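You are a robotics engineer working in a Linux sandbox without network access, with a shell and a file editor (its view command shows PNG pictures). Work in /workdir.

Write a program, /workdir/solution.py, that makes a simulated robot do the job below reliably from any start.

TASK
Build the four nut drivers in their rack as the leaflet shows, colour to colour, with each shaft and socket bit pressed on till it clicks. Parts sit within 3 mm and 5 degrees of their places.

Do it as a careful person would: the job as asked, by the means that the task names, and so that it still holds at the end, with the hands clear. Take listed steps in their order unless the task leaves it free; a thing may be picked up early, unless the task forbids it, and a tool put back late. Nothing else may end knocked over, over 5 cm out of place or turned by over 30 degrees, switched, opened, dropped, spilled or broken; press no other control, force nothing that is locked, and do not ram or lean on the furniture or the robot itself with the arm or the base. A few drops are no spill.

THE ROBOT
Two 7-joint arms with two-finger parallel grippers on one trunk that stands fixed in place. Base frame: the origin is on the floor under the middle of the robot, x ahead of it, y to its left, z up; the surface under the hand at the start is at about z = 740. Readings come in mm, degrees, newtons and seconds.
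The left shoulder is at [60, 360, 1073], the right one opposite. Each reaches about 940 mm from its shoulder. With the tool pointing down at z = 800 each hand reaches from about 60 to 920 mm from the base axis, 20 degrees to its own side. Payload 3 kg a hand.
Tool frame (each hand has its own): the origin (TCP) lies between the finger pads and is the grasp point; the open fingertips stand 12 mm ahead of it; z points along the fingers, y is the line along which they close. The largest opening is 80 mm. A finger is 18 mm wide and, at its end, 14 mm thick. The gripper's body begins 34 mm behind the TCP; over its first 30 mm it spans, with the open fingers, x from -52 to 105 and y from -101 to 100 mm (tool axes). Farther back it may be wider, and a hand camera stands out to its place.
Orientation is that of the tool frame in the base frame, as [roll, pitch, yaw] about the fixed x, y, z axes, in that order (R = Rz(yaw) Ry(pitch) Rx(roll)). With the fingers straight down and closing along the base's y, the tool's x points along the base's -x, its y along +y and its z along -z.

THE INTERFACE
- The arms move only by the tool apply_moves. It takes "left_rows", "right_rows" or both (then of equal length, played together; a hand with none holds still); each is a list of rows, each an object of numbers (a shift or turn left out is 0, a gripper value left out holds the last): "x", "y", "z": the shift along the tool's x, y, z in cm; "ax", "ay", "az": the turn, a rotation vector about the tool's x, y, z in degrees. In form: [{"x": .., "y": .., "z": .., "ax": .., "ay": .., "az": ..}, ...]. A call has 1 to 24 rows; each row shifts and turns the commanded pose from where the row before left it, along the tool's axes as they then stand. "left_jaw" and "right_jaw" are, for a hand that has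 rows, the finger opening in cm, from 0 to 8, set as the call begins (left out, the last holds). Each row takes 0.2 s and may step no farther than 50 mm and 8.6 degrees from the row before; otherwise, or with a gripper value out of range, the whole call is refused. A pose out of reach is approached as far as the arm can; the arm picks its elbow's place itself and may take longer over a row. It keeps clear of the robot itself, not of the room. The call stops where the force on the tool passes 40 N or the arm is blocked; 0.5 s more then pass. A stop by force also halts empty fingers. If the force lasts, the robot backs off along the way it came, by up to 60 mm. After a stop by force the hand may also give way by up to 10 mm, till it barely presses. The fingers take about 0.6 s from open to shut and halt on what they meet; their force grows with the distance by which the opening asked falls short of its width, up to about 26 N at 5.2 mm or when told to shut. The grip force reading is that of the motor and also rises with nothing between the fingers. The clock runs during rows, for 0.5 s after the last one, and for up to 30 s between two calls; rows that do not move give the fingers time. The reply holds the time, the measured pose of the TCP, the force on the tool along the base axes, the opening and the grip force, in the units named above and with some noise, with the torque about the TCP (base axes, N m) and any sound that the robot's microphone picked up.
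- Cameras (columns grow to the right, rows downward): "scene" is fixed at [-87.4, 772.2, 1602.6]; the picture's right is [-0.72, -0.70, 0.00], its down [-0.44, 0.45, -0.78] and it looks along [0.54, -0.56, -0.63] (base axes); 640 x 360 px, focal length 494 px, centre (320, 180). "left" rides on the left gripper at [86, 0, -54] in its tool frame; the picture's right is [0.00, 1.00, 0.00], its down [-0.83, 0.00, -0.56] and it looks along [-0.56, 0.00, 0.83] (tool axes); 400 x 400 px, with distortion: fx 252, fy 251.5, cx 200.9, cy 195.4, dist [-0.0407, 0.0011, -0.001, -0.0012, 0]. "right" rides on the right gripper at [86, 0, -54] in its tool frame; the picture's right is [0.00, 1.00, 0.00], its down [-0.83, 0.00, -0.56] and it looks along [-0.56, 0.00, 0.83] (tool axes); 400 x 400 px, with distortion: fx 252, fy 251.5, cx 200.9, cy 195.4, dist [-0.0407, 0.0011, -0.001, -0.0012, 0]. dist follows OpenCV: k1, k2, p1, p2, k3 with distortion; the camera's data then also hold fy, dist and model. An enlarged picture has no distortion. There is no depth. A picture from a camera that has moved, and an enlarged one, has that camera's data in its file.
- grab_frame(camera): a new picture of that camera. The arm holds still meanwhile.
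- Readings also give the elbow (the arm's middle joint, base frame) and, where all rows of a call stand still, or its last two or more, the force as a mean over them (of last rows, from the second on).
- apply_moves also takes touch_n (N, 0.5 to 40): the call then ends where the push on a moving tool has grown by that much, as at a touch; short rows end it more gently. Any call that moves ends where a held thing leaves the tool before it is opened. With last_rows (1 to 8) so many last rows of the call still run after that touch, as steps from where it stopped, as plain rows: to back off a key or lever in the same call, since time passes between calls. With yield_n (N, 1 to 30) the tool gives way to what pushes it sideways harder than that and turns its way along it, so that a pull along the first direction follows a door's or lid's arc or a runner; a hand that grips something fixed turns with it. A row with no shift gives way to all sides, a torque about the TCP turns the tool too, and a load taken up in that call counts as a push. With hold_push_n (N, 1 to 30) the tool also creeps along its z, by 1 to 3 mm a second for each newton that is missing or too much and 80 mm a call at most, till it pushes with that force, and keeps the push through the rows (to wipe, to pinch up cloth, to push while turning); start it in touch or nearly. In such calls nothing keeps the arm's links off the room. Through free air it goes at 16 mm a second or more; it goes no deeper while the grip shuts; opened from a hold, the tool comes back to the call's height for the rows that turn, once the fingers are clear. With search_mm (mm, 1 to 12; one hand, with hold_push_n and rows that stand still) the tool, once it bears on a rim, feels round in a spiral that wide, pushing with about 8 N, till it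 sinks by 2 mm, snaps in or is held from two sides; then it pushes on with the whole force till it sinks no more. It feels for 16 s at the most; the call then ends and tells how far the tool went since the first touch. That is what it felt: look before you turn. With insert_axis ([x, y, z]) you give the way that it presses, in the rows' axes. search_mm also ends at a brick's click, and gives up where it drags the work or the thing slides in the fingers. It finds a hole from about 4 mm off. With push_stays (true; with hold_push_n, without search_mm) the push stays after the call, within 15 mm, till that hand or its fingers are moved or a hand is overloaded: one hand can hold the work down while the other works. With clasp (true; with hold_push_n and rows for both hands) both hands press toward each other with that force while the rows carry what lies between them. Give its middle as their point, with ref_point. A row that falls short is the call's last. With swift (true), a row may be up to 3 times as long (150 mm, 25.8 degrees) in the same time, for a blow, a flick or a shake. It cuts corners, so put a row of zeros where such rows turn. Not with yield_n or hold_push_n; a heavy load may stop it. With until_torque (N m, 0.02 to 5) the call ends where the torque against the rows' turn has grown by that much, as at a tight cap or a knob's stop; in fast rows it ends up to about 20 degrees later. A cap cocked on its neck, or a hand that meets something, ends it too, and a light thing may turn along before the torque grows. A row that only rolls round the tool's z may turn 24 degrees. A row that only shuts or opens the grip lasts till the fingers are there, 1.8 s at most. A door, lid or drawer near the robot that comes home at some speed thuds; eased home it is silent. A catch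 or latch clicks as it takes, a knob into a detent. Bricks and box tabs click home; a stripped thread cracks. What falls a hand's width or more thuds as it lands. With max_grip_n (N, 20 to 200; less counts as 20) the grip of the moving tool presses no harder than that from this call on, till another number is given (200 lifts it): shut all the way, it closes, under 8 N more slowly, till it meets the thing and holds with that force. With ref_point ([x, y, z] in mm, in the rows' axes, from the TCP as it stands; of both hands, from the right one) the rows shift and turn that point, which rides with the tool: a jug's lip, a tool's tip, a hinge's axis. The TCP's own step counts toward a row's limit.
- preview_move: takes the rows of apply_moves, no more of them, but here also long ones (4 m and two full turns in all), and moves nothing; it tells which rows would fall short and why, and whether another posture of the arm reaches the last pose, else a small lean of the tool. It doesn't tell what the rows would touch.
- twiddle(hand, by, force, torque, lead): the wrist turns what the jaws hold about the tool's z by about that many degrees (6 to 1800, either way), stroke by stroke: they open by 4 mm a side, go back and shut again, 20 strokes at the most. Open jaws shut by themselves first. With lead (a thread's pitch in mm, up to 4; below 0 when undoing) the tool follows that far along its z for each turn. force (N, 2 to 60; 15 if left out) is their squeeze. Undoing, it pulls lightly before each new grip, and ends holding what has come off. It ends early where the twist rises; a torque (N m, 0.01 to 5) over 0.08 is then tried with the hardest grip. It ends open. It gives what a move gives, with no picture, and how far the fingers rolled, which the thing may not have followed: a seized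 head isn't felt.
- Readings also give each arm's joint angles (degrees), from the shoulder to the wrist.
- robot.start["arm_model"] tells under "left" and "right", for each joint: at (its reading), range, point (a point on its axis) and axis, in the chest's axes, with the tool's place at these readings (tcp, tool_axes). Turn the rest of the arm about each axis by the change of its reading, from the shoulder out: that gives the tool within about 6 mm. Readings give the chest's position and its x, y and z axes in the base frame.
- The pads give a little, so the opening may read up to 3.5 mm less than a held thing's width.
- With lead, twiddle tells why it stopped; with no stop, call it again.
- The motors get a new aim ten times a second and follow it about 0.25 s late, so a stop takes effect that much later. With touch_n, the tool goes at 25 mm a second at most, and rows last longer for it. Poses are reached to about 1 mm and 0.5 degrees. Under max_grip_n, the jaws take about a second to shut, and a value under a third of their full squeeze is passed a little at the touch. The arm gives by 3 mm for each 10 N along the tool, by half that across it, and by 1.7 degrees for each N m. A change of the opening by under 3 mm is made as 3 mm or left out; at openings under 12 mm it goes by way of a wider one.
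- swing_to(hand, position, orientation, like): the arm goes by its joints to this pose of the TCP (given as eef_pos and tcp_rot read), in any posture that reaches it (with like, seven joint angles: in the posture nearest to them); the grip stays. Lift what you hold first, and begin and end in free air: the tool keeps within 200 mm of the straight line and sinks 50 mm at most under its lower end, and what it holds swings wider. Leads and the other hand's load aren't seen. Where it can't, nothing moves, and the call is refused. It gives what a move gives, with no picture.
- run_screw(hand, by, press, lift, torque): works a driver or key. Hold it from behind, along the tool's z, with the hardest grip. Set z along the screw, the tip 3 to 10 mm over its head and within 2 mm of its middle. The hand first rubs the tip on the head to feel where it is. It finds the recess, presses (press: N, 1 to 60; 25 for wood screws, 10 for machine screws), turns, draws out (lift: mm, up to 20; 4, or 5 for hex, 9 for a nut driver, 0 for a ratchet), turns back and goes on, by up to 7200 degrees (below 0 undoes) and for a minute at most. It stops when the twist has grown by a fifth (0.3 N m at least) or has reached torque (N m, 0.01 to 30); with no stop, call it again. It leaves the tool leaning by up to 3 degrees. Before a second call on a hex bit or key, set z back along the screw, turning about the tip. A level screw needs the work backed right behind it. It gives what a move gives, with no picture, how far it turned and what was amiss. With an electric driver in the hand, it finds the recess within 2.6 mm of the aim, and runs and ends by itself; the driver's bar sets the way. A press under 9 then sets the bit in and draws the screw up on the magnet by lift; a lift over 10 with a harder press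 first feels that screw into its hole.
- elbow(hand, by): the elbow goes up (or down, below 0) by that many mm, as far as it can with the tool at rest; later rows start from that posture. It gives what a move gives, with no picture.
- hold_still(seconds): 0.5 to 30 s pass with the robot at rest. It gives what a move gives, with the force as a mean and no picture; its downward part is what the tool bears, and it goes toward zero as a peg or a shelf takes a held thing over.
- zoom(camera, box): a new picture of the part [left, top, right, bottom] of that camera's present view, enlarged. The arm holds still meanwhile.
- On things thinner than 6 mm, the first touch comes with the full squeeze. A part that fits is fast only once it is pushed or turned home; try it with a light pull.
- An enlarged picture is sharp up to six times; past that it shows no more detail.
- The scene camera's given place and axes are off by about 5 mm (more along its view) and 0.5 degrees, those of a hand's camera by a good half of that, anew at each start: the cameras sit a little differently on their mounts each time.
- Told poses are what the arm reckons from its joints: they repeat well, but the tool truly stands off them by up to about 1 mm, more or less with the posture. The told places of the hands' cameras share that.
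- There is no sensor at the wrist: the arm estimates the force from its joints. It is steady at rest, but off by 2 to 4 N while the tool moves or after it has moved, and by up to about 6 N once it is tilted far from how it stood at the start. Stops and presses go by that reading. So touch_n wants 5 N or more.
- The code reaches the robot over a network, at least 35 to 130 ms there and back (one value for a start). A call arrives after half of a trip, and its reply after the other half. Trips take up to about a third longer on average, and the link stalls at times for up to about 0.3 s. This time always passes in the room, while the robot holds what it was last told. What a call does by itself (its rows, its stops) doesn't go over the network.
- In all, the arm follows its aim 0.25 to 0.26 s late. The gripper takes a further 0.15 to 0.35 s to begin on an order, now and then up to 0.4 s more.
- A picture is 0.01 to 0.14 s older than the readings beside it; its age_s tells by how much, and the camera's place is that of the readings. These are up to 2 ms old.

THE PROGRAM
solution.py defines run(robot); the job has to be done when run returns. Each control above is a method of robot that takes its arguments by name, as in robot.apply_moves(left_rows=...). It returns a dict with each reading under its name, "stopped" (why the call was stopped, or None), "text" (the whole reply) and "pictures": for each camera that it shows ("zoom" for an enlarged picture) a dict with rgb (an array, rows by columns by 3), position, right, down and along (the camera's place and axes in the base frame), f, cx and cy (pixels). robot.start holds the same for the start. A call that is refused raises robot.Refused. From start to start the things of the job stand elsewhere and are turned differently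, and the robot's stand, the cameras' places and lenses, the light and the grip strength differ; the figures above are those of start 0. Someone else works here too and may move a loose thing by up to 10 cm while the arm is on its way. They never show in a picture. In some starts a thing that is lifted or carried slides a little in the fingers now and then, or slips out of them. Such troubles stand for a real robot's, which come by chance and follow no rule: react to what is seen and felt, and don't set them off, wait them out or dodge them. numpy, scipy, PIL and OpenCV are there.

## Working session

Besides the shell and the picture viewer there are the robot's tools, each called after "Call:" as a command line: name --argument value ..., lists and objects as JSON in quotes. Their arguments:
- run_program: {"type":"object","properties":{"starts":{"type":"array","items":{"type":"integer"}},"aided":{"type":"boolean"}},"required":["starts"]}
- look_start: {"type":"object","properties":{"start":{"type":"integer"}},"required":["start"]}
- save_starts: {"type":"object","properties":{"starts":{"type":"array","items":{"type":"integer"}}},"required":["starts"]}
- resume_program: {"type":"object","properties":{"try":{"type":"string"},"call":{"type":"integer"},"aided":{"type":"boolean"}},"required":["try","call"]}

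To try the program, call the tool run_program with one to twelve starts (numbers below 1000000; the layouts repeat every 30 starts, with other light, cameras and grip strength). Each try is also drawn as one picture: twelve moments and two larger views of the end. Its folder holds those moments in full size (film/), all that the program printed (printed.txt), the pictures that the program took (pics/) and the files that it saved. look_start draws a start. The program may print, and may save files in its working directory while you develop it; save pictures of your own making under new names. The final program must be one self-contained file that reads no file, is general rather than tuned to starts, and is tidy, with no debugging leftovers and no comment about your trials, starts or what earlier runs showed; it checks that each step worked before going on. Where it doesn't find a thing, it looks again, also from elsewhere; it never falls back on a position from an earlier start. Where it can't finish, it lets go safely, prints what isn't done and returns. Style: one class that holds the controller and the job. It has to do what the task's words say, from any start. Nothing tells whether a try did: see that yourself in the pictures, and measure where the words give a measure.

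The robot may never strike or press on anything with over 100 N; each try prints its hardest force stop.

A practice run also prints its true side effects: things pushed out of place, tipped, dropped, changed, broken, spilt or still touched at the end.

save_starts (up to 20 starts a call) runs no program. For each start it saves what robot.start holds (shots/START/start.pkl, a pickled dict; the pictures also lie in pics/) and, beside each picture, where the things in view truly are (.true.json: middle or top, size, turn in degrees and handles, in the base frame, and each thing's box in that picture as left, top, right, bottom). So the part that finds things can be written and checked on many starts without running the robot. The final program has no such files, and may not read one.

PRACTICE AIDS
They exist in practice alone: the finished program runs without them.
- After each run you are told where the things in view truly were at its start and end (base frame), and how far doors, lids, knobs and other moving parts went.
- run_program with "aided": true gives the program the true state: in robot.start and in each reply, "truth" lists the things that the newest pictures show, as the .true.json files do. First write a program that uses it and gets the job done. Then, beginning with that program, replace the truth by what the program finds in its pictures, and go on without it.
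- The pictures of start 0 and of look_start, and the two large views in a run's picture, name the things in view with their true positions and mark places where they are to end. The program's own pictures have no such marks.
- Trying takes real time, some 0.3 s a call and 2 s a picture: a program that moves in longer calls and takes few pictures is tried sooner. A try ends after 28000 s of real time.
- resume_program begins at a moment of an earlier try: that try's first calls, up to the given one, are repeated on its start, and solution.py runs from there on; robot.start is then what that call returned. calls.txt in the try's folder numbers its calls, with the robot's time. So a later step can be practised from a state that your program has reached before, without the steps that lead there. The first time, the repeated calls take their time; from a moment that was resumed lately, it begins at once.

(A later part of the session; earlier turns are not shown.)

```bash
cd /workdir && cat src/f_find.py
```

```text
    # ------------------------------------------------------------ finding things

    def find_board(self):
        """Finds the board by the pattern of its handles and shafts; returns the views."""
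        marks, views = [], []
        for colour in COLOURS:
            y = CRADLE_Y[colour]
            marks += [(colour, [(x, y + dy, 13) for x in (-10, 25, 60) for dy in (-8, 8)], 1),
                      (colour, [(x, y + dy, 13) for x in (-10, 60) for dy in (-22, 22)] + [(-28, y, 13), (88, y, 13)], -1),
                      (colour, [(-80, STAND_Y[colour], z) for z in (45, 60)], .4)]
        for x, y in ((600, 170), (750, 280), (450, 280)):
            views += [self.glance(self.look_at(np.array([x, y * side, TABLE]), 480, hand=hand)) for hand, side in SIDE.items()]
            self.board, merit = lay_out(marks, views, (560, 0, BOARD_TOP), (240, 280, 36))
            self.log('board', self.board, merit)
            if merit > 2:
                return views
        self.board = None
        raise Setback('the board is not to be seen')

    @staticmethod
    def place_rack(views, near):
        """The rack's rough pose, by its colour patches and dark holes, and how well it shows there."""
        marks = []
        for colour, y in HOLE_Y.items():
            marks += [(colour, [(x, y + dy, z) for x, z in ((-32, 3), (-26, 3), (-21, 15)) for dy in (-13, 0, 13)], 1),
                      (colour, [(-29, y - 26, 3), (-29, y + 26, 3), (-44, y, 3), (-21, y, 34)], -1),
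                      ('dark', [(0, y, RACK_TOP)], .3), ('dark', [(0, y + dy, RACK_TOP) for dy in (-22, 22)], -.3)]
        return lay_out(marks, views, near, (110, 110, 36))

    def find_rack(self):
        """Looks at the rack and places it, by the handles in it and its empty holes; returns a view of its surroundings."""
        for distance in (300, 390):
            hand, before = self.look_at(self.rack[0], distance), self.rack
            view = self.glance(hand)
            pose, merit = self.place_rack([view], self.rack[0])
            self.move_rack(pose)
            close, pairs = self.close_up(hand, to_world(pose, [(0, y, z) for y in (-96, 96) for z in (46, 105)]), 25), []
            for colour, y in HOLE_Y.items():
                thing = model('rack', 'dark', pose, holes=[y], pivot=np.array([0, y, RACK_TOP]))
                if self.parts['handle', colour].state == 'seated':
                    thing = self.parts['handle', colour]
                if self.refit(thing, close, 10):
                    pairs.append((y * EY, middle(thing)))
            self.move_rack(aligned(pairs) if len(pairs) > 1 else pose if merit > 2.5 else before)
            self.log('rack', self.rack, pose, len(pairs), merit)
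            if len(pairs) > 1 or merit > 2.5:
                return view
        raise Setback('the rack is not to be seen')

    def move_rack(self, pose):
        self.rack = pose
        for part in self.parts.values():
            if part.state == 'seated':
                self.mark_seated(part)

    def find_clutter(self, views):
        """Notes the leaflet behind the board, and any large coloured thing beside it, as solids."""
        lean = turn(EY, 26)
        marks = [('pale', [lean @ (0, y, 6) for y in range(-200, 201, 25)], 1), ('pale', [(-7, y, 0) for y in range(-200, 201, 25)], -1),
                 ('pale', [lean @ (0, y, z) for y in (-203, 203) for z in (10, 30, 50)], .5),
                 ('pale', [lean @ (0, y, z) for y in (-218, 218) for z in (10, 30, 50)], -.5)]
        foot, merit = lay_out(marks, views, to_world(self.board, (220, 0, TABLE - BOARD_TOP)), (100, 220, 30))
        self.log('leaflet', foot, merit)
        self.clutter = np.concatenate([solids((foot[0], foot[1] @ lean), [((-1, -218, -5), (10, 218, 305))]),
                                       solids(foot, [((60, -218, 0), (200, 218, 120))])])
        x, y, z = grid(range(-200, 421, 20), range(-640, 641, 20), (-4, 20, 45))
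        cells = to_world(self.board, np.column_stack([x, y, z]))
        for colour, side in itertools.product(COLOURS, SIDE.values()):
            full = (side * y > 335) & covered(cells, views, colour).reshape(-1, 3).cumprod(1, dtype=bool).ravel()
            for row, level in set(zip(y[full], z[full])):
                xs = x[full & (y == row) & (z == level)]
                box = (xs.min() - 14, row - 14, -9), (xs.max() + 14, row + 14, level + 22)
                self.clutter = np.concatenate([self.clutter, solids(self.board, [box])])

    def survey(self):
        """Finds everything on the table. Handles and shafts are looked for where the board keeps them, just before each is taken."""
        for hand in SIDE:
            self.jaws(hand, 80)
            self.move(hand, shifted(self.aim[hand], EZ * max(0, 1080 - self.aim[hand][0][2])))
        views = self.find_board()
        self.rack = self.place_rack(views, to_world(self.board, (45, 0, 0)))[0]
        self.find_clutter(views)
        pairs = []
        for hand, side in SIDE.items():
            self.park(OTHER[hand])
            self.calibrate(hand)
            self.look_at(to_world(self.board, (20, 230 * side, 0)), 330, lambda sight: -6 * sight[:, 0], hand)
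            views.append(self.glance(hand))
            places = {colour: np.array([25, y, 13]) for colour, y in CRADLE_Y.items() if y * side > 0}
            close = self.close_up(hand, to_world(self.board, list(places.values())), 60)
            for colour, place in places.items():
                handle = self.parts['handle', colour]
                handle.pose = posed(handle, to_world(self.board, place), self.board[1][:, 0])
                if self.refit(handle, close, 12):
                    handle.state = 'loose'
                    pairs.append((place, middle(handle)))
        if len(pairs) > 2:
            self.board = aligned(pairs)
        for colour, y in STAND_Y.items():
            shaft = self.parts['shaft', colour]
            shaft.pose, shaft.state = (to_world(self.board, (-80, y, 3)), self.board[1]), 'loose'
        views.append(self.find_rack())
        self.find_clutter(views)
        for part in self.parts.values():
            if part.state == 'unseen':
                self.attempt(self.search, part, views[::-1])

    def refit(self, part, view, reach):
        """Places a part that rests at a known height by one view; tells whether it is there."""
        before = part.pose
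        slide(part, view, reach, ways=LEVEL)
        part.doubt = np.eye(3), (2, 2, .3), (.7, .7, 6)
        fit([part], [view], self.standing())
        self.log('refit', part, before)
        if quality(part) < .5:
            part.pose = before
        return quality(part) >= .5

    def standing(self):
        return [part for part in self.parts.values() if part.state in ('loose', 'seated')]

    def mark_seated(self, part):
        part.pose, part.state = (self.seat(part), self.rack[1]), 'seated'

    def sits(self, part, hands):
        """Whether a part shows to one of the hands' cameras in its place, and not just standing on the rim."""
        others, seat, size = [other for other in self.standing() if other is not part], self.seat(part), SIZES[part.kind]
        for hand in hands:
            view = self.close_up(hand, seat + np.outer([0, size.length + size.depth / 2], EZ), 20)
            guesses = [model(part.kind, part.colour, (seat + rise * EZ, self.rack[1]), (np.eye(3), (2, 2, 2), (2, 2, .1)))
                       for rise in (0, size.depth)]
            for guess in guesses:
                slide(guess, view, 9, others)
                fit([guess], [view], others)
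            guess = max(guesses, key=quality)
            self.log('sits', guess, guess.pose[0] - seat, [quality(g) for g in guesses])
            if quality(guess) > .5 and np.linalg.norm(guess.pose[0] - seat) < 7.5:
                return True
        return False

    def inspect(self, parts):
        """Looks at the rack from its front, and if need be from aslant; returns those of the parts that are not in their places."""
        for heading in (0, 40):
            if parts:
                target = to_world(self.rack, (0, np.mean([HOLE_Y[part.colour] for part in parts]), 110))
                along = turn(EZ, heading) @ self.rack[1][:, 0]
                hand = self.look_at(target, 300, lambda sight: 20 * sight @ along, elevations=(35, 45, 55))
                parts = [part for part in parts if not self.sits(part, [hand])]
        return parts

    def strays(self, view, part):
        """The patches of a part's colour in a view that nothing known accounts for; in a second search, faint ones too."""
        grown, y = np.array([-3, 3])[:, None], HOLE_Y[part.colour]
        known = [solids(other.pose, bounds(other.shape) + grown) for other in self.standing() if other.colour == part.colour]
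        patches = solids(self.rack, [((-39, y - 20, 2), (-20, y + 20, 4)), ((-22, y - 20, 3), (-20, y + 20, 27))])
        return blobs(view, tinted(view, part.colour, part.searches == 2), np.concatenate(known + [patches, self.clutter]))

    def fixtures(self):
        return np.concatenate([self.ground(), solids(self.board, [STAND]), solids(self.rack, RACK)])

    def floor(self, point):
        """The height of what a thing at a point would rest on."""
        fixed = self.fixtures()
        over = (abs(np.einsum('nij,nj->ni', fixed[:, 2:4], point - fixed[:, 0])) < fixed[:, 1, :2]).all(1)
        return tops(fixed)[over & (tops(fixed) < point[2])].max(initial=TABLE)

    def may_rest(self, part):
        """Whether a part can be where it is thought to be, without being sunk in wood; a steep one may stand in a hole."""
        steep, low = abs(part.pose[1][2, 2]) > .7, to_local(self.rack, min(ends(part), key=EZ.dot))
        wood = self.ground() if steep else self.fixtures()
        if all(np.hypot(low[0], low[1] - y) > 12 for y in HOLE_Y.values()):
            wood = np.concatenate([wood, solids(self.rack, RACK)])
        return clearance(rods(*ends(part), 1)[None], wood)[0] > -2.5

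    def on_seat(self, part):
        return np.linalg.norm((part.pose[0] - self.seat(part))[:2]) < 5 and part.pose[1][2, 2] > .98

    def search(self, part, views=()):
        """Looks for a part in the given views, round where it was last, then all over the table; each time from other sides."""
        last = self.board[0] if part.pose is None else middle(part) * (1, 1, 0) + BOARD_TOP * EZ
        if part.pose is not None and np.linalg.norm((last - self.seat(part))[:2]) < 30 and not self.inspect([part]):
            self.mark_seated(part)
            part.state = 'seated' if part.home else 'loose'
            return
        places = to_world(self.board, np.column_stack(grid((-100, 130), (-110, 110, -330, 330, -560, 560), [0])))
        places = [(last, 0), (last, 80), (last, -80)] + [(place, 0) for place in sorted(places, key=lambda place: np.linalg.norm(place - last))]
        part.searches += 1
        tried = []
        for view in views:
            if part.state == 'unseen':
                self.follow_up(part, view, tried)
        for place, aside in places:
            inward = turn(EZ, aside + (0, 0, 50, -50)[part.searches]) @ unit((self.rack[0] - place) * (1, .3, 0))
            if part.state == 'unseen':
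                self.attempt(lambda: self.follow_up(part, self.glance(self.look_at(place, 300, lambda sight: 12 * sight @ inward)), tried))
        if part.state == 'unseen':
            raise Setback('it is nowhere to be seen')

    def follow_up(self, part, view, tried):
        """Takes a closer look at the patches in a view that may be a part, unless their spots were tried twice already."""
        usual, likely = {'handle': (26, 70), 'shaft': (12, 28), 'bit': (13, 16)}[part.kind], []
        for blob in self.strays(view, part):
            spot = at_height(blob, LYING)
            size = blob.size * np.linalg.norm(spot - blob.eye)
            on_table = np.linalg.norm(spot - self.board[0]) < 700 and to_local(self.board, spot)[0] > -240
            if on_table and .2 * usual[0] < size[0] < 2.2 * usual[0] and .3 * usual[1] < size[1] < 2.2 * usual[1]:
                likely.append((abs(np.log(size / usual)).sum(), spot, blob))
        self.log('strays', part, [r[:2] for r in likely])
        for _, spot, blob in sorted(likely, key=lambda entry: entry[0])[:3]:
            if part.state == 'unseen' and sum(np.linalg.norm(spot - old) < 20 for old in tried) < 2:
                tried.append(spot)
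                self.attempt(self.identify, part, blob)

    def identify(self, part, blob, level=LYING):
        """Looks at a patch of a missing part's colour from two or three sides, till it is clear what it is and how it lies.

        If the patch turns out to be far above the level, the looks begin anew at its height."""
        views, seen, sights, hand = [], [], [], None
        spot = at_height(blob, level)
        size = blob.size * np.linalg.norm(spot - blob.eye)

        def liking(sight):
            """First from where the patch was seen, then from other sides."""
            return np.min([np.minimum(angle(sight, old), 45) / 2 for old in sights], 0) + sight[:, 0] if sights else 6 * sight @ blob.sight

        def unlikeness(other):
            return (abs(np.log(other.size.prod() * np.sum((spot - other.eye) ** 2) / size.prod()))
                    + np.linalg.norm(np.cross(spot - other.eye, other.sight)) / 20)

        for _ in range(3):
            hand = self.look_at(spot, 190, liking, hand, (55, 47, 63))
            view = self.close_up(hand, [at_height(([blob] + seen)[-1], level + z) for z in (-17, 53)], 24 + .8 * size[1])
            sights.append(unit(spot - view.eye))
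            found = [other for other in self.strays(view, part) if other.size[0] * np.linalg.norm(spot - view.eye) > 2.5]
            if found:
                views.append(view)
                seen.append(min(found, key=unlikeness))
                spot = at_height(seen[-1], level)
            if found and len(seen) > 1:
                centre = crossing(np.array([b.eye for b in seen]), np.array([b.sight for b in seen]))
                if level == LYING and 45 < centre[2] - level < 110:
                    return self.identify(part, seen[-1], centre[2])
                if self.recognise(part.colour, views, seen, centre):
                    return
            if not seen:
                return

    def recognise(self, colour, views, seen, centre):
        """Notes which part a patch seen in several views is, and how it lies; tells whether that is clear."""
        planes = [np.cross(b.sight, b.along) for b in seen]
        axes = [unit(np.cross(*planes[-2:])), EZ, *turn(EZ, range(0, 180, 30)) @ unit(np.cross(planes[-1], EZ))]
        long = max(b.size[1] * np.linalg.norm(centre - b.eye) for b in seen)
        guesses = []
        for kind in KINDS:
            if self.parts[kind, colour].state in ('unseen', 'loose') and (long > 24 if kind == 'handle' else long < 45):
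                for axis in axes + [-axis for axis in axes[:3] if kind == 'handle']:
                    guess = model(kind, colour, None, (np.eye(3), (5, 5, 5), (20, 20, 20)))
                    guess.pose = posed(guess, centre, axis)
                    others = [other for other in self.standing() if other is not self.parts[kind, colour]]
                    triangulate(guess, views, others)
                    guesses.append(guess)
        if not guesses:
            return False
        best = max(guesses, key=lambda g: quality(g) + (.05 * np.clip(neck_at_top(g, views), -2, 0) if g.kind == 'handle' else 0))
        self.log('identify', best, [(g.kind[0], round(quality(g), 2)) for g in sorted(guesses, key=quality)[-4:]], (neck_at_top if best.kind == 'handle' else marks_at_top)(best, views))
        part, at, axis, enough = self.parts[best.kind, colour], middle(best), best.pose[1][:, 2], .6
        floor, size = self.floor(at), SIZES[best.kind]
        if best.kind != 'handle' and marks_at_top(best, views) < 0:
            axis = -axis
        if abs(at[2] - floor - thickness(best) / 2) < 4.5 and abs(axis[2]) < .14:
            at, axis, enough = np.array([*at[:2], floor + thickness(best) / 2]), unit(axis * (1, 1, 0)), .5
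            best.doubt = np.eye(3), (2, 2, .05), (.1, .1, 5)
        elif abs(at[2] - floor - size.length / 2) < 9 and abs(axis[2]) > .97:
            if best.kind == 'bit':
                best.pose = np.array([*at[:2], floor]), np.eye(3)
                axis = -EZ * np.sign(sum(squareness(best, view, 25) for view in views))
            at, axis = np.array([*at[:2], floor + (size.middle if axis[2] > 0 else size.length - size.middle)]), EZ * np.sign(axis[2])
            best.doubt, enough = (np.eye(3), (2, 2, .05), (.1, .1, .1)), .4
        best.pose = posed(best, at, axis)
        fit([best], views, [other for other in self.standing() if other is not part])
        self.log('found' if quality(best) > enough else 'unclear', best)
        if not self.may_rest(best):
            return False
        if quality(best) > enough:
            part.pose, part.state, part.searches = posed(part, middle(best), best.pose[1][:, 2]), 'loose', 0
            if self.on_seat(part) and part.home:
                self.mark_seated(part)
        return quality(best) > enough
```

```bash
cd /workdir && sed -n 1,320p src/g_job.py
```

```text
    # ------------------------------------------------------------ taking a part and laying it down

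    @staticmethod
    def grasps(part, direct, pitches):
        """Ways to grip a resting part, as arrays: the tool's pose, the way that it may stay back from there and how far,
        the merit, the height gripped, the width there, and the width that the fingers have to straddle.

        A direct grip leads on to the part's place: it is at the top, or leaves the top free for the other hand."""
        size, axis, thick = SIZES[part.kind], part.pose[1][:, 2], thickness(part)
        if abs(axis[2]) > .7:
            heading, pitch, aside = grid(range(0, 360, 15), *([[0], [0]] if direct else [pitches, (0, -3, 3, -6, 6, -10, 10)]))
            square, lower = frame(-np.sign(axis[2]) * axis, EY) @ turn(EZ, heading), 5 * (abs(pitch) > 40)
            height = size.top_grip - lower if axis[2] > 0 else size.length - size.top_grip - 3 + lower
            merit = np.where(abs(aside) < abs(turn(EY, pitch)[:, 0]) @ (9, 0, 12) - 2.9, 0, -np.inf)
            slack, width, span = 0, thick, thick
        else:
            down, heights = unit(axis * axis[2] - EZ), size.side_grips if direct else size.any_grips
            skews = [0] if direct else [0, -15, 15, -30, 30] + [90, 75, 105] * (part.kind == 'bit')
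            roll, pitch, skew, flip, height = grid(range(-20, 21, 10), (0, -10, -20) if direct else pitches, skews,
                                                   [0] if direct else [0, 180], heights)
            square = frame(down, np.cross(axis, down)) @ turn(EX, roll) @ turn(EZ, skew + flip)
            cosine, sine = abs(turn(EZ, skew)[:, 0, :2].T)
            off, endwise = height - heights[0], sine > .9
            merit = -abs(roll) / 8 - 12 * sine * cosine - sine - abs(off) * (8 + 40 * sine * cosine) / size.length
            slack = 8.9 if direct else abs(turn(EY, pitch)[:, 2]) @ (9, 0, 12) - 3.1
            # A bit may also be gripped from end to end, and then a little beside its axis.
            aside, height, width = off / 2 * endwise, height - off * endwise, np.where(endwise, size.length, thick)
            span = np.where(endwise, size.length * sine + thick * cosine, (thick + 18 * sine) / (cosine + 1e-6))
        R, values = square @ turn(EY, pitch), (slack, merit - abs(pitch) / 8 - abs(aside) / 3, height, width, span)
        poses = to_world(part.pose, np.outer(height, EZ)) + aside[:, None] * square[..., 0], R
        return poses, -(R if direct else square)[..., 2], *np.broadcast_arrays(*values)

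    def plan(self, part, direct, finished=False, pitches=USUAL_PITCHES):
        """The best grasp of a resting part that a hand can make without touching anything else, or None."""
        room = np.concatenate([self.ground(), self.things([part], finished)])
        low = tops(room) < middle(part)[2]
        poses, *values = self.grasps(part, direct, pitches)
        which, gap = np.arange(len(poses[0])).repeat(3), np.tile((6, 4, 2.5), len(poses[0]))
        poses, (up, slack, worth, height, width, span) = some(poses, which), (value[which] for value in values)
        opening = span + 2 * gap
        tips = np.concatenate([gripper_boxes(opening)[:, :2], gripper_boxes(width)[:, :2]], 2)
        closing = np.stack([tips.min(2), tips.max(2)], 2)
        # The fingertips go as far past the part's axis as what lies under them allows.
        back, deep = np.minimum(2., slack), np.ones(len(slack), bool)
        while deep.any():
            deep[deep] = clearance(solids(some(shifted(poses, back[:, None] * up), deep), closing[deep]), room[low], 2) < 1.35
            back += .5 * deep
            deep &= back <= slack
        poses, gaps = shifted(poses, back[:, None] * up), np.where((back <= slack) & np.isfinite(worth), 12., 0)
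        swept = solids(poses, gripper_boxes(opening) - [HOVER * EZ, 0 * EZ])
        for sets, others, factor in ((solids(poses, closing), ~low, 4), (swept[:, :2], ~low, 1), (swept[:, 2:], slice(None), 1)):
            gaps[gaps > 2] = np.minimum(gaps[gaps > 2], factor * clearance(sets[gaps > 2], room[others], 12))
        worth = worth - (6 - gap) ** 2 / 3 + 5 * np.log(np.maximum(gaps, 1) / 12) - back / 3 - angle(poses[1][..., 2], -EZ) / 12
        for p, R in self.misgrips:
            worth -= 8 * (np.linalg.norm(poses[0] - p, axis=1) < 6) * (abs(poses[1][..., 1] @ R[:, 1]) > .98)
        best, upright = None, part.pose[1][2, 2] > .7
        for hand in SIDE:
            merit = np.where(gaps > 2, worth - np.linalg.norm(poses[0] - self.chain[hand].points[0], axis=1) / 150, -np.inf)
            if direct:
                merit += self.docking(hand if upright else OTHER[hand], part)[1]
            for by in (0, HOVER):
                merit = self.ease(hand, backed(poses, by), merit, np.concatenate([room, self.parked(OTHER[hand])]), 200)
            k = merit.argmax()
            if merit[k] > (best.merit if best else -np.inf):
                best = SimpleNamespace(merit=merit[k], hand=hand, grip=compose(inverse(some(poses, k)), part.pose),
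                                       opening=opening[k], height=height[k], width=width[k])
        return best if best or direct or finished or pitches is ALL_PITCHES else self.plan(part, False, False, ALL_PITCHES)

    def pick(self, part, direct):
        """Grips a part and lifts it; returns the hand."""
        for _ in range(3):
            plan = self.plan(part, direct)
            if not plan:
                raise Setback('no hand gets at it')
            hand, before = plan.hand, middle(part)
            self.log('plan', part, hand, direct, plan.merit, compose(part.pose, inverse(plan.grip)), plan.opening, plan.height, plan.grip[0])
            self.park(OTHER[hand])
            self.travel(hand, backed(compose(part.pose, inverse(plan.grip)), HOVER))
            self.jaws(hand, plan.opening)
            self.confirm(part, hand)
            if np.linalg.norm(middle(part) - before) < 4:
                break
        grasp = compose(part.pose, inverse(plan.grip))
        self.settle(hand, backed(grasp, 20 + SIZES[part.kind].length - plan.height if part.pose[1][2, 2] > .7 else 24))
        self.misgrips.append(grasp)
        part.state = 'unseen'
        self.reach_for(hand, grasp)
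        self.grip(hand, part, plan.height, plan.width)
        self.misgrips.pop()
        self.held[hand].chances *= direct
        self.lift(hand)
        return hand

    def lift(self, hand):
        """Raises a part that has just been gripped: straight up or back along the fingers, whichever is clearer."""
        p, R = self.aim[hand]
        steps = np.linspace(HOVER / 15, HOVER, 15)[:, None]

        def room_for(way):
            return clearance(self.hand_solids(hand, (p + steps * way, np.tile(R, (len(steps), 1, 1)))), self.things(), 4).sum()

        way = max((EZ, unit(EZ - R[:, 2]), -R[:, 2]), key=room_for)
        self.move(hand, (p + 12 * way, R), step=6)
        self.move(hand, (p + HOVER * way, R), step=20)

    def confirm(self, part, hand):
        """Makes sure that a part still rests where it is thought to, as far as a hand can see that.

        A part that a search has found again on the very spot where it was missed is taken to be there."""
        axis, play = part.pose[1][:, 2], 12 if self.on_seat(part) else .6 * SIZES[part.kind].length
        view, before, fits = self.close_up(hand, ends(part), 15 + .3 * SIZES[part.kind].length), part.pose, {}
        if len(outline(part, view, self.standing())[0]) < 12:
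            return
        for reach in [0] + [play] * bool(abs(axis[2]) < .1 or self.on_seat(part)):
            if reach:
                slide(part, view, reach, self.standing(), axis)
            if self.refit(part, view, 12):
                fits[quality(part) + .03 * bool(reach)] = part.pose
            part.pose = before
        if fits:
            part.pose = fits[max(fits)]
        elif np.linalg.norm(middle(part) - part.missed_at) > 4:
            part.state, part.missed_at = 'unseen', middle(part)
            raise Setback('it is not where it was')

    def reach_for(self, hand, grasp):
        """The last stretch to a grasp, ending at any touch."""
        for _ in range(2):
            if not self.drive(hand, grasp, step=3, touch_n=8) or np.linalg.norm(self.pose(hand)[0] - grasp[0]) < 1.5:
                return
            self.say(hand, 'touched')
            self.draw_back(hand, 6)
        self.mistrust(grasp[0])
        raise Setback('the fingers met something')

    def mistrust(self, point):
        """Has the parts that lie round a point looked for afresh."""
        for part in self.standing():
            if abs(part.pose[1][2, 2]) < .5 and np.linalg.norm(middle(part) - point) < 110:
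                part.state = 'unseen'

    def grip(self, hand, part, height, width):
        """Shuts the fingers on a part, which they centre and square up."""
        self.jaws(hand, 0)
        self.say(hand, 'grip')
        if not width - 4 < self.width(hand) < width + 1.5:
            self.jaws(hand, width + 10)
            raise Setback('the fingers missed it')
        pose = self.pose(hand)
        axis = unit(part.pose[1][:, 2] @ pose[1] * (EY if width > thickness(part) else EX + EZ))
        base = to_local(pose, to_world(part.pose, height * EZ)) * (1, 0, 1) - height * axis
        # A shaft gets a second chance to go in, because it cannot be stood on the board to be gripped afresh.
        self.held[hand] = SimpleNamespace(part=part, grip=(base, frame(axis, EY + EZ)), chances=1 + (part.kind == 'shaft'))
        part.state, part.home = 'held', False

    def release(self, hand):
        """Lets go of what a hand holds, and draws the hand back."""
        self.held[hand] = None
        self.jaws(hand, self.width(hand) + 10)
        self.draw_back(hand, HOVER)

    def resting_places(self, hand):
        """The best poses for setting a held part down on the board, such that it can then be taken directly."""
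        hold = self.held[hand]
        part, size, axis = hold.part, SIZES[hold.part.kind], hold.grip[1][:, 2]
        x, y, heading = grid(range(-100, -19, 16), range(-290, 291, 20), (0, 30, -30, 90, -90))
        spots, spin = to_world(self.board, np.column_stack([x, y, 0 * x])), self.board[1] @ turn(EZ, heading)
        standing = abs(axis[2]) > .7
        R = spin @ (DOWN @ frame(np.sign(axis[2]) * axis, EY).T if standing else frame(EX, -EZ) @ frame(axis, EZ).T)
        rise = (size.length if standing else thickness(part)) / 2
        poses = spots + rise * EZ - R @ to_world(hold.grip, size.length / 2 * EZ), R
        aside = spin[..., 0] * (size.length / 2 - size.side_grips[0])
        again = spots + (2 * rise * EZ if standing else 15 * EZ - aside), spin @ DOWN
        gaps = np.minimum(clearance(self.hand_solids(hand, poses, 50), self.things(), 20),
                          clearance(solids(again, gripper_boxes(40)), self.things([part], True), 20))
        merit = np.where(gaps > 4, gaps / 2 - abs(heading) / 30 - np.hypot(x + 50, y) / 60, -np.inf)
        room = np.concatenate([self.ground(), self.things()])
        fetch = [self.ease(h, again, merit, room, 200) + self.docking(h if standing and axis[2] < 0 else OTHER[h], part)[1] for h in SIDE]
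        merit, places = self.ease(hand, poses, np.max(fetch + [merit - 100], 0), self.room(hand), 300), []
        while len(places) < 10 and np.isfinite(merit).any():
            k = merit.argmax()
            merit[(np.hypot(x - x[k], y - y[k]) < 45) & (heading == heading[k])] = -np.inf
            part.pose = compose(some(poses, k), hold.grip)
            places.append((not self.plan(part, True, part.kind == 'bit'), len(places), k))
        return [some(poses, k) for *_, k in sorted(places)]

    def put_down(self, hand):
        """Sets a held part down on a free spot of the board; if the fingers stand out below it, they touch first."""
        hold = self.held[hand]
        part = hold.part
        self.park(OTHER[hand])
        pose = self.travel(hand, *[shifted(place, 30 * EZ) for place in self.resting_places(hand)])
        level = compose(pose, hold.grip)[0][2] - 30
        self.check_grip(hand)
        pose = shifted(pose, EZ * (level - compose(pose, hold.grip)[0][2]))
        pose = shifted(pose, -EZ * min(0, clearance(solids(pose, gripper_boxes(self.width(hand)))[None], self.ground())[0]))
        self.log('put down', pose)
        if self.drive(hand, shifted(pose, 5 * EZ), step=4, touch_n=10):
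            self.mistrust(pose[0])
        self.drive(hand, shifted(pose, -2 * EZ), step=1, touch_n=6)
        self.say(hand, 'down')
        base, R = compose((self.pose(hand)[0], pose[1]), hold.grip)
        part.pose, part.state = (np.array([*base[:2], level]), R), 'loose'
        self.release(hand)
        self.confirm(part, hand)

    def plan_shove(self, part):
        """The best way to push a lying part by one end into the open: the hand, its pose at that end, and two directions,
        along the part and on from there. None if there is none."""
        room, length = np.concatenate([self.ground(), self.things([part])]), SIZES[part.kind].length
        end, aside, veer, stroke, yaw, pitch = grid((-1, 1), (0, -6, 6, -9, 9), (0, -12, 12, -25, 25), (40, 85, 130), (0, 180), range(-36, 37, 6))
        centre, along = ends(part).mean(0), np.outer(end, unit(part.pose[1][:, 2] * (1, 1, 0)))
        floor, push = self.floor(centre), (turn(EZ, veer) @ along[..., None])[..., 0] * stroke[:, None]
        R, rise = frame(-EZ, along) @ turn(EZ, yaw) @ turn(EY, pitch), floor - centre[2] + 2.2 + 9 * abs(np.sin(np.radians(pitch)))
        touch = backed((centre - along * (length / 2 + 14) + aside[:, None] * np.cross(EZ, along) + np.outer(rise, EZ), R), 12)
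        start, walls = shifted(touch, -12 * along), room[tops(room) > floor + 2]
        body = part.pose[0], frame(part.pose[1][:, 2], EZ)
        core = rods(*ends(part), .7 * part.shape[1, 1])
        gaps = np.where(clearance(solids(shifted(touch, 5 * along), gripper_boxes(0)[:2]), core) < -1, 12., 0)
        before = min(0, clearance(solids(body, bounds(part.shape))[None], walls)[0])
        for share in np.linspace(0, 1, 7):
            gaps[clearance(solids(shifted(body, share * push), bounds(part.shape)), walls) < before - 1.5] = 0
        for poses in [backed(start, by) for by in (HOVER, 20, 0)] + [shifted(touch, share * push) for share in np.linspace(0, 1, 7)]:
            gaps[gaps > 1.5] = np.minimum(gaps[gaps > 1.5], clearance(solids(some(poses, gaps > 1.5), gripper_boxes(0)), room, 12))
        free = clearance(solids(shifted(body, push), bounds(part.shape)), walls, 35)
        merit = free - stroke / 15 - (abs(pitch) + abs(veer) + abs(aside)) / 6
        merit[(gaps <= 1.5) | (to_local(self.board, centre + push)[:, 0] < -165)] = -np.inf
        options = []
        for hand in SIDE:
            worth = merit
            for poses in (backed(start, HOVER), shifted(touch, push)):
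                worth = self.ease(hand, poses, worth, np.concatenate([room, self.parked(OTHER[hand])]), 200)
            options.append((worth.max(), hand, worth.argmax()))
        worth, hand, k = max(options)
        return (hand, some(touch, k), along[k], push[k]) if np.isfinite(worth) else None

    def shove(self, part):
        """Pushes a part that cannot be gripped into the open, with shut fingers."""
        plan, before = abs(part.pose[1][2, 2]) < .5 and self.plan_shove(part), middle(part)
        if not plan:
            part.state, part.refusals = 'unseen', part.refusals + 1
            self.mistrust(before)
            raise Setback('no hand gets at it')
        hand, touch, along, push = plan
        self.log('shove', part, plan)
        self.park(OTHER[hand])
        self.travel(hand, backed(shifted(touch, -12 * along), HOVER))
        self.confirm(part, hand)
        if np.linalg.norm(middle(part) - before) < 6:
            touch = shifted(touch, middle(part) - before)
            self.jaws(hand, 0)
            self.settle(hand, backed(shifted(touch, -12 * along), 30))
            self.reach_for(hand, shifted(touch, -12 * along))
            part.pose, part.state = shifted(part.pose, push), 'unseen'
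            self.drive(hand, touch, shifted(touch, push), step=4, touch_n=10)
            self.say(hand, 'shoved')
            self.move(hand, shifted(self.aim[hand], -5 * unit(push)))
            self.draw_back(hand, HOVER)

    # ------------------------------------------------------------ from hand to hand

    def meeting(self, giver, opening):
        """The best poses for a hand to hold out its part to the other one: low, near, and well back from the table's edges."""
        part, grip = self.held[giver].part, self.held[giver].grip
        x, y, z, heading, pitch = grid(range(-130, 71, 50), range(-360, 361, 60), (135, 160, 190, 230, 270, 310), (90, 70, 50), (88, 75, 60))
        poses = to_world(self.board, np.column_stack([x, y, z])), turn(EZ, -SIDE[giver] * heading) @ turn(EY, -pitch) @ DOWN
        goal = self.seat(part) if part.kind == 'handle' else self.porch(part)
        detour = sum(np.linalg.norm((poses[0] - end)[:, :2], axis=1) for end in (self.pose(giver)[0], goal))
        ahead, beside, _ = to_local(self.rack, poses[0]).T
        over_rack = (ahead > np.where(abs(beside) < 170, -70, -20)) * (part.kind != 'handle')
        liking = -(z + np.maximum(0, -x) + np.maximum(0, y - 120)) / 25 - detour / 100 - 5 * over_rack
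        room, merits = np.concatenate([self.ground(), self.things()]), []
        for side in (1, -1):
            takes = compose(compose(poses, grip), (SIZES[part.kind].top_grip * EZ, frame(-EZ, side * np.cross(EZ, grip[1][1]))))
            gaps = np.minimum(clearance(self.hand_solids(giver, poses), room),
                              clearance(solids(takes, gripper_boxes(opening)), room))
            merit = liking - angle(takes[1][..., 2], -EZ) / 15 + gaps / 10
            merit = self.ease(giver, poses, np.where(gaps > 25, merit, -np.inf), room, 1200)
            merits.append(self.ease(OTHER[giver], takes, merit, room, 300))
        merit, result = np.max(merits, 0), np.full(len(x), -np.inf)
        for k in ranked(merit, 40):
            way = merit[k] > result.max() and self.route(giver, some(poses, k))
            if way:
                corners = np.array([self.pose(giver)[0], way[0][0], way[1][0], poses[0][k]])
                result[k] = merit[k] - (corners[:, 2].max() - corners[3, 2] + corners[[0, 3], 0].min() - corners[:, 0].min()) / 25
        self.log('meeting', best_of(poses, result)[:1], result.max())
        return best_of(poses, result)

    def check_grip(self, hand):
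        """Looks how far a held part has slid along its own axis; returns the view."""
        pose, hold = self.pose(hand), self.held[hand]
        part = hold.part
        part.pose = compose(pose, hold.grip)
        view, axis, merits = self.close_up(hand, ends(part), 22), part.pose[1][:, 2], {}
        for by in (-6, 0, 6) if part.kind == 'bit' else range(-24, 13, 6):
            guess = model(part.kind, part.colour, shifted(part.pose, by * axis), (pose[1], (1.5, .4, 1.5), (.3, 1, .3)))
            slide(guess, view, 3, self.standing(), axis)
            fit([guess], [view], self.standing())
            merits[quality(guess) + .08 * (by == 0)] = (middle(guess) - middle(part)) @ axis if by else 0
        self.log('slid', part, merits[max(merits)], max(merits))
        part.pose = shifted(part.pose, merits[max(merits)] * axis)
        hold.grip = compose(inverse(pose), part.pose)
        return view

    def look_at_offer(self, giver):
        """Places a held part by both cameras, as the other hand has to reckon with it."""
        pose, hold = self.pose(giver), self.held[giver]
        part = hold.part
        views = [self.check_grip(giver), self.close_up(OTHER[giver], ends(part), 18)]
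        told = views[1].eye
        align(views[1], part, 6, self.standing())
        part.doubt = pose[1], (2, .6, 2), (.5, 4, .5)
        fit([part], views, self.standing())
        self.log('offered', part, compose(inverse(pose), part.pose)[0] - hold.grip[0], compose(inverse(pose), part.pose)[1][:, 2], views[1].fitted_eye - told)
        if quality(part) < .25:
            raise self.lost_chance(giver, 'it does not show between the fingers')
        hold.grip = compose(inverse(pose), part.pose)
        part.pose = shifted(part.pose, told - views[1].fitted_eye)
```

```bash
cd /workdir && sed -n 321,600p src/g_job.py; cat dev.py x5.py
```

```text
    def hand_over(self, giver):
        """Passes a part to the other hand, which takes it by its top; returns that hand."""
        taker, hold = OTHER[giver], self.held[giver]
        part, size = hold.part, SIZES[hold.part.kind]
        opening = thickness(part) + 13
        self.park(taker)
        self.travel(giver, *self.meeting(giver, opening))
        pose = self.pose(giver)
        part.pose = compose(pose, hold.grip)

        def grasp(side):
            axis = part.pose[1][:, 2]
            return to_world(part.pose, size.top_grip * EZ), frame(-axis, side * np.cross(axis, pose[1][:, 1]))

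        side = max((1, -1), key=lambda side: postures(self.chain[taker], some(grasp(side), None))[1][0])
        self.jaws(taker, opening)
        self.travel(taker, backed(grasp(side), HOVER + size.length - size.top_grip))
        self.look_at_offer(giver)
        self.settle(taker, backed(grasp(side), 16 + size.length - size.top_grip))
        self.reach_for(taker, grasp(side))
        self.grip(taker, part, size.top_grip, thickness(part))
        self.release(giver)
        return taker

    # ------------------------------------------------------------ putting a part in

    def porch(self, part):
        """The point before a part's place by way of which it comes, so as not to be carried along over the rack."""
        return self.seat(part) - 75 * self.rack[1][:, 0]

    def docking(self, hand, part):
        """The best way to turn a hand that puts a part in from above, and its merit."""
        heading, stack = np.arange(-180, 180, 15), [self.parts[kind, part.colour] for kind in KINDS]
        poses = np.tile(self.seat(part) + SIZES[part.kind].top_grip * EZ, (len(heading), 1)), turn(EZ, heading) @ DOWN
        gaps = clearance(solids(poses, gripper_boxes(thickness(part) + 12)), self.things(stack), 12)
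        merit = np.where(gaps > 3, gaps / 2 - abs(heading + 45 * SIDE[hand]) / 15, -np.inf)
        for height in (0, SIZES[part.kind].depth + 30):
            merit = self.ease(hand, shifted(poses, height * EZ), merit, self.ground())
        return poses[1][merit.argmax()], merit.max()

    def target(self, part):
        """What a part goes into, as a thing to fit, and the middle of its mouth in that thing's frame."""
        if part.kind == 'handle':
            mouth = np.array([0, HOLE_Y[part.colour], RACK_TOP])
            return model('rack', 'dark', self.rack, (np.eye(3), (2, 2, .2), (.05, .05, .05)), holes=[mouth[1]], pivot=mouth), mouth
        thing = model('handle' if part.kind == 'shaft' else 'driver', part.colour, self.parts['handle', part.colour].pose,
                      (np.eye(3), (2, 2, .5), (1.5, 1.5, .1)))
        return thing, thing.shape[-1, 0] * EZ

    def observe(self, hand, point):
        """Takes the other hand's camera to where it sees a point under this hand from the side; returns the hands that see it."""
        (p, R), observer = self.pose(hand), OTHER[hand]
        column = solids((p, np.eye(3)), [((-95, -95, 20), (95, 95, 200))])
        poses = self.vantage(observer, point, (18, 26, 35, 45), (260, 300, 350),
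                             lambda sight: 12 * np.minimum(abs(sight @ R[:, 1]), .85) + 4 * SIDE[hand] * sight[:, 1],
                             (36, 24, 10), np.concatenate([self.room(observer), column]))
        self.jaws(observer, 80)
        arrived = self.attempt(self.travel, observer, *poses)
        self.log('observer', self.pose(observer), 0 if arrived else np.inf)
        return [hand, observer] if arrived else [hand]

    def compare(self, part, hands):
        """Looks at a held part and what it goes into, and places both; returns where the part's base belongs."""
        target, mouth = self.target(part)
        below = {'handle': 0, 'shaft': 30, 'bit': 80}[part.kind]
        points = np.vstack([ends(part), to_world(target.pose, [mouth, mouth - below * EZ])])
        views = [self.close_up(hand, points, 20) for hand in hands]
        others = [other for other in self.standing() if other.colour != part.colour]
        slide(target, views[0], 7, others + [part], ways=LEVEL)
        slide(part, views[0], 7, others + [target])
        for view in views[1:]:
            align(view, target, 7, others + [part])
            slide(part, view, 7, others + [target])
        fit([part, target], views, others)
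        self.log('compare', part, target, [v.fitted_eye - v.eye for v in views])
        if quality(target) < .35:
            raise self.lost_chance(hands[0], 'its place does not look as it should')
        if quality(part) < .3:
            raise self.lost_chance(hands[0], 'it does not show between the fingers')
        return to_world(target.pose, mouth - SIZES[part.kind].depth * EZ)

    def lost_chance(self, hand, why):
        self.held[hand].chances -= 1
        self.in_doubt = True
        return Setback(why)

    def insert(self, hand):
        """Puts an upright part in its place, lets go and checks that it sits."""
        hold = self.held[hand]
        part, depth = hold.part, SIZES[hold.part.kind].depth
        R, seat = self.docking(hand, part)[0], self.seat(part)

        def over(height):
            """The tool's pose that holds the part upright, so high over its seat."""
            axis = R @ hold.grip[1][:, 2]
            upright = turn(np.cross(axis, EZ), angle(axis, EZ)) @ R
            return seat + height * EZ - upright @ hold.grip[0], upright

        self.park(OTHER[hand])
        way, mouth = (self.pose(hand)[0] - seat) * (1, 1, 0), seat + depth * EZ
        straight = part.kind == 'handle' and clearance(rods(mouth + 40 * EZ, mouth + 41 * EZ + way, 25)[None], self.things())[0] > 0
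        if np.linalg.norm(way) > 40 and not straight:
            self.travel(hand, shifted(over(depth + 30), self.porch(part) - seat), over(depth + 30))
        self.travel(hand, over(depth + 30))
        hands = self.observe(hand, mouth)
        for highest in (depth + .3, depth + 3, depth + 3):
            self.check_grip(hand)
            self.move(hand, over(depth + 10), step=8)
            pose = self.pose(hand)
            part.pose, part.doubt = compose(pose, hold.grip), (pose[1], (1.5, .4, 1.5), (.3, 1, .3))
            seat = self.compare(part, hands)
            self.log('grip', compose(inverse(pose), part.pose)[0], hold.grip[0], compose(inverse(pose), part.pose)[1][:, 2], seat - self.seat(part))
            hold.grip = compose(inverse(pose), part.pose)
            self.settle(hand, over(depth + 2.5), .35)
            if self.press(hand, over, min(highest, 22)):
                break
            self.move(hand, shifted(self.aim[hand], EZ * (over(depth + 6)[0] - self.aim[hand][0])), step=5)
        else:
            raise self.lost_chance(hand, 'it does not go in')
        part.home = True
        self.mark_seated(part)
        self.release(hand)
        if not self.sits(part, hands[::-1]):
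            part.state = 'unseen'
            raise Setback('it does not sit')

    def press(self, hand, over, highest):
        """Lowers a part into its place and presses it home; tells whether it got there.

        A part that touches above the highest height stands on the rim, and is not pressed."""
        part = self.held[hand].part
        depth, self.sounds = SIZES[part.kind].depth, ''

        def height():
            return self.pose(hand)[0][2] - over(0)[0][2]

        if not self.drive(hand, over(depth - 4), step=1, touch_n=6):
            self.drive(hand, over(-5), step=1 if part.kind == 'bit' else 2, touch_n=8)
        self.say(hand, 'touch %.1f' % height())
        if part.kind == 'handle':
            return height() < 3
        if 'snap' not in self.sounds and not -2.5 < height() < highest:
            return False
        if part.kind == 'bit':
            # The square hole takes the drive once in every quarter turn.
            limits, wrist = self.chain[hand].limits[6], self.joints(hand)[0, 6]
            spins = turn(EZ, np.sign(wrist - limits.mean()) * np.arange(4, 25, 4))
            for _ in range(5):
                if height() < 4:
                    break
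                (p, R), base = self.aim[hand], to_world(self.aim[hand], self.held[hand].grip[0])
                self.drive(hand, *[(base + spin @ (p - base), spin @ R) for spin in spins], hold_push_n=13)
                self.say(hand, 'turn %.1f' % height())
        for force in (22, 30):
            if (2 if 'snap' in self.sounds else -3) < height() < depth * .6:
                self.drive(hand, pause=6, hold_push_n=force)
                self.say(hand, 'press %.1f' % height())
        self.drive(hand, self.pose(hand))
        self.say(hand, 'eased %.1f' % height())
        return 'snap' in self.sounds

    # ------------------------------------------------------------ the job

    def holder(self):
        return next((hand for hand in SIDE if self.held[hand]), None)

    def move_aside(self, part):
        self.empty_hands()
        if self.plan(part, False):
            self.put_down(self.pick(part, False))
        else:
            self.shove(part)

    def build(self, part):
        """Brings a part to its place from whatever state it is in."""
        if self.holder() and not (part.state == 'held' and self.held[self.holder()].chances):
            spare = self.held[self.holder()].part
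            self.empty_hands()
            spare.state = 'unseen'
            self.find_lost()
        if part.state == 'loose' and not self.plan(part, True):
            self.move_aside(part)
        if part.state == 'loose':
            self.pick(part, True)
        if part.state == 'held':
            hand = self.holder()
            self.insert(hand if self.held[hand].grip[1][2, 2] < -.8 else self.hand_over(hand))

    def back_off(self):
        """Draws the hands away from whatever they are near, empty ones first."""
        for hand in sorted(SIDE, key=lambda hand: bool(self.held[hand])):
            if clearance(self.hand_solids(hand, self.pose(hand))[None], self.room(hand))[0] < 12:
                self.draw_back(hand, HOVER)

    def attempt(self, step, *arguments):
        """Runs a step; tells whether it worked. If not, says why and gets the hands clear."""
        try:
            step(*arguments)
            return True
        except Exception as why:
            self.log('SETBACK', step.__name__, why, '' if isinstance(why, Setback) else 'Error ' + traceback.format_exc())
            about = [f' with the {c} {k}' for (k, c), part in self.parts.items() if arguments and arguments[0] is part]
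            print(f'Setback{"".join(about)}: {why}.')
        if step != self.back_off:
            self.attempt(self.back_off)
        return False

    def find_lost(self):
        """With empty hands, looks afresh at the rack if that is in doubt, and for each part whose place is not known."""
        if self.holder():
            return
        if self.in_doubt:
            self.attempt(self.review)
        for part in self.parts.values():
            if part.state == 'unseen' and part.searches < 3:
                self.attempt(self.search, part)

    def review(self):
        """Looks afresh where the rack stands, and whether all that was put in still sits."""
        self.in_doubt = False
        self.find_rack()
        for part in self.inspect([part for part in self.parts.values() if part.state == 'seated']):
            part.state = 'unseen'

    def empty_hands(self):
        if self.holder():
            self.put_down(self.holder())

    def free_bits(self):
        """Lays out afresh each bit that the finished drivers would shut in."""
        for _, colour in itertools.product(range(2), COLOURS):
            self.find_lost()
            bit = self.parts['bit', colour]
            if bit.state == 'loose' and not self.plan(bit, True, True):
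                now, later = (self.plan(bit, False, finished) for finished in (False, True))
                if not later or now and now.merit > later.merit + 3:
                    self.attempt(self.move_aside, bit)

    def assemble(self):
        """Puts in all the handles, then all the shafts, then all the bits, as far as they are not in yet."""
        for level, kind in enumerate(KINDS):
            if kind != 'bit':
                self.free_bits()
            # The handles are taken from left to right, which lets each be carried low; other parts go in from the middle out.
            colours = sorted(COLOURS, key=lambda colour: -CRADLE_Y[colour] * (kind == 'handle'))
            for tries, colour in itertools.product((7, 3), colours):
                part, below = self.parts[kind, colour], [self.parts[lower, colour] for lower in KINDS[:level]]
                part.refusals = 0
                for _ in range(tries):
                    self.find_lost()
                    if part.state in ('loose', 'held') and part.refusals < 2 and all(lower.state == 'seated' for lower in below):
                        self.attempt(self.build, part)
        self.attempt(self.empty_hands)

    def let_go(self, hand):
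        """The last way to empty a hand: straight down till the part or the fingers rest on something, then open."""
        part, (p, R) = self.held[hand].part, self.aim[hand]
        self.drive(hand, (p * (1, 1, 0) + TABLE * EZ, R), step=5, touch_n=8)
        part.pose, part.state = compose(self.pose(hand), self.held[hand].grip), 'unseen'
        self.release(hand)

    def missing(self):
        return [f'the {colour} {kind}' for (kind, colour), part in self.parts.items() if part.state != 'seated']

    def work(self):
        """Does the whole job, ends with empty hands well clear of it, and says what is not done."""
        if any(self.attempt(self.survey) for _ in range(3)):
            for _ in range(3):
                before = self.missing()
                self.assemble()
                self.attempt(self.review)
                if self.missing() in ([], before):
                    break
        for hand in SIDE:
            if self.held[hand]:
                self.attempt(self.let_go, hand)
        for hand in SIDE:
            self.attempt(self.park, hand)
        print(f'Not in place: {", ".join(self.missing())}.' if self.missing() else 'All four nut drivers are built in their rack.')


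# ======== development harness
import warnings; warnings.simplefilter('ignore')
import pickle, json, time, sys, copy, traceback
np.set_printoptions(precision=2, suppress=True, linewidth=220)
class Tap:
    def __init__(s, robot):
        s.r = robot; s.Refused = robot.Refused; s.start = dict(robot.start); s.n = 0; s.truth = {}
        s.take(robot.start)
    def take(s, r):
        for t in r.get('truth') or (): s.truth[t['name']] = t
    def __getattr__(s, k):
        f = getattr(s.r, k)
        def g(**kw):
            s.n += 1; r = f(**kw); s.take(r)
            return r
        return g
def fmt(x):
    if isinstance(x, SimpleNamespace) and hasattr(x, 'kind'):
        return '<%s %s %s %s ax %s m %s>' % (x.colour, x.kind, getattr(x, 'state', ''), None if x.pose is None else middle(x), None if x.pose is None else x.pose[1][:, 2], [None if m is None else round(m, 2) for m in x.match])
    if isinstance(x, tuple) and len(x) == 2 and getattr(x[1], 'shape', 0) == (3, 3):
        return '(%s %s)' % (x[0], Rotation.from_matrix(x[1]).as_euler('xyz', degrees=True).round(1))
    if isinstance(x, (list, tuple)): return '[' + ' '.join(fmt(v) for v in x) + ']'
    if isinstance(x, (float, np.floating)): return '%.2f' % x
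    return str(x)
LOG = open('log.txt', 'w') if __name__ != 'vt' and 'vt.py' not in sys.argv[0] else sys.stdout
class Dev(Builder):
    def __init__(s, robot):
        super().__init__(Tap(robot)); s.nv = 0
    def view(s, hand, picture):
        v = super().view(hand, picture); v.n = s.nv; v.hand = hand; s.nv += 1
        d = dict(vars(v)); d['rgb'] = cv2.imencode('.png', v.rgb.astype(np.uint8))[1]; d['channels'] = {}
        d['world'] = s.state(); d['truth'] = s.robot.truth
        pickle.dump(d, open('v%03d.pkl' % v.n, 'wb'))
        return v
    def state(s):
        return {k: getattr(s, k) for k in ('board', 'rack', 'clutter', 'held', 'parts', 'lens', 'aim', 'chain')} | {'now': {k: v for k, v in s.now.items() if k != 'pictures'}}
    def log(s, tag, *a):
        tr = ''
        for x in a[:1]:
            if isinstance(x, SimpleNamespace) and hasattr(x, 'kind'):
                t = s.robot.truth.get('%s %s %s' % (x.colour, 'socket' if x.kind == 'bit' else 'driver', x.kind))
                if t and x.pose is not None: tr = ' TRUE %s tilt %s err %s' % (t['centre'], t['tilt'], ends(x).mean(0) - t['centre'])
        print('#%d v%d t%.0f %s:' % (s.robot.n, s.nv - 1, s.now['t'], tag), *[fmt(x) for x in a], tr, file=LOG, flush=True)
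    def say(s, h, tag=''):
        n = s.now; s.log(tag, h, n[h + '_eef_pos'], n[h + '_tcp_rot'], 'F', n[h + '_contact_force'], 'w', n[h + '_width'], 'J', np.round(n[h + '_joint angles']).astype(int), s.sounds, (n['stopped'] or '')[:70])
    def swing(s, hand, pose, qs):
        q0, t, q, n0 = s.joints(hand)[0], s.now['t'], qs[-1], s.robot.n
        try: super().swing(hand, pose, qs)
        finally:
            d = np.degrees(s.joints(hand) - q)[0]; late = s.now['t'] - t - np.degrees(abs(q - q0)).max() / 40
            if s.robot.n == n0 + 1 and (abs(d).max() > 10 or s.now['stopped']): s.say(hand, '  swing (IK diff %s late %.1f)' % (d.round(), late))
    def route(s, hand, goal):
        way = super().route(hand, goal)
        if not way: s.log('no way', hand, goal); pickle.dump((s.state(), hand, goal), open('noway%d.pkl' % s.robot.n, 'wb'))
        return way
def run(robot):
    d = Dev(robot)
    try: d.work()
    except Exception: traceback.print_exc(file=LOG); traceback.print_exc()
    print(' '.join('%s%s:%s' % (c[0], k[0], p.state) for (k, c), p in d.parts.items() if p.state != 'seated'), 't', d.now['t'], 'cpu', time.process_time())
```

```bash
cd /workdir && ls runs/031_start68 | grep -v pkl; grep -n -i "force\|stop" runs/031_start68/calls.txt | head -20; grep -n -i "force\|passed" runs/031_start68/log.txt | cut -c1-260 | head
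```

```text
calls.txt
film
film.png
log.txt
pics
printed.txt
solution.py
41:#89 v29 t160 touch 0.1: right [495.50 -165.10 842.20] [-179.50 -0.10 -134.90] F [0.40 -0.20 2.50] w 24.80 J [ 10  14  13 142  -8  25 -15]  stopped in row 18 (right hand): the force on the tool changed by as mu 
55:#137 v36 t227 touch -0.2: right [493.70 -39.10 842.30] [-179.80 -0.10 -135.10] F [1.60 0.60 2.00] w 24.80 J [ 21  21  14 129 -11  31  -1]  stopped in row 18 (right hand): the force on the tool changed by as mu 
69:#183 v43 t295 touch 0.3: left [496.40 -102.60 842.60] [-180.00 -0.10 134.80] F [1.10 0.80 2.00] w 25.60 J [ 39  33   8 108  -7  40   6]  stopped in row 18 (left hand): the force on the tool changed by as muc 
83:#233 v50 t368 touch 0.5: left [496.20 25.10 842.70] [-179.70 -0.10 135.20] F [-0.70 0.60 0.20] w 24.80 J [ 32  22   6 127  -3  31  -5]  stopped in row 18 (left hand): the force on the tool changed by as muc 
92:#260 v55 t421 touch 1.3: right [495.60 -37.20 887.10] [180.00 0.00 -135.00] F [1.40 -0.70 1.40] w 11.00 J [ 19  16  17 129  -8  36  -3]  stopped in row 17 (right hand): the force on the tool changed by as mu 
103:#289 v60 t465 touch 1.8: right [493.00 -104.10 898.70] [-179.80 -0.30 -135.10] F [0.40 -0.20 2.60] w 7.90 J [ 18   9  13 137  -4  35 -12]  stopped in row 17 (right hand): the force on the tool changed by as mu 
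114:#319 v65 t512 touch 1.9: right [493.30 24.50 887.00] [179.90 -0.10 -135.00] F [1.90 -0.70 3.50] w 11.00 J [ 24  21  18 121 -10  39   3]  stopped in row 16 (right hand): the force on the tool changed by as mu 
125:#353 v70 t557 touch 1.2: left [496.00 -165.50 887.10] [-179.90 -0.80 134.70] F [-1.30 -1.00 1.80] w 10.80 J [42 36 10 94 -7 51  9]  stopped in row 17 (left hand): the force on the tool changed by as muc 
141:#405 v77 t625 touch 7.0: left [495.30 -38.80 942.10] [180.00 0.50 135.20] F [0.60 0.00 2.60] w 12.80 J [ 34  16   9 118  -3  46   0]  stopped in row 6 (left hand): the force on the tool changed by as much 
175:#499 v91 t755 touch 6.5: left [495.30 -102.90 943.30] [179.70 -0.30 135.00] F [-1.70 -0.70 1.20] w 14.60 J [ 38  23   9 106  -5  51   5]  stopped in row 6 (left hand): the force on the tool changed by as much 
```

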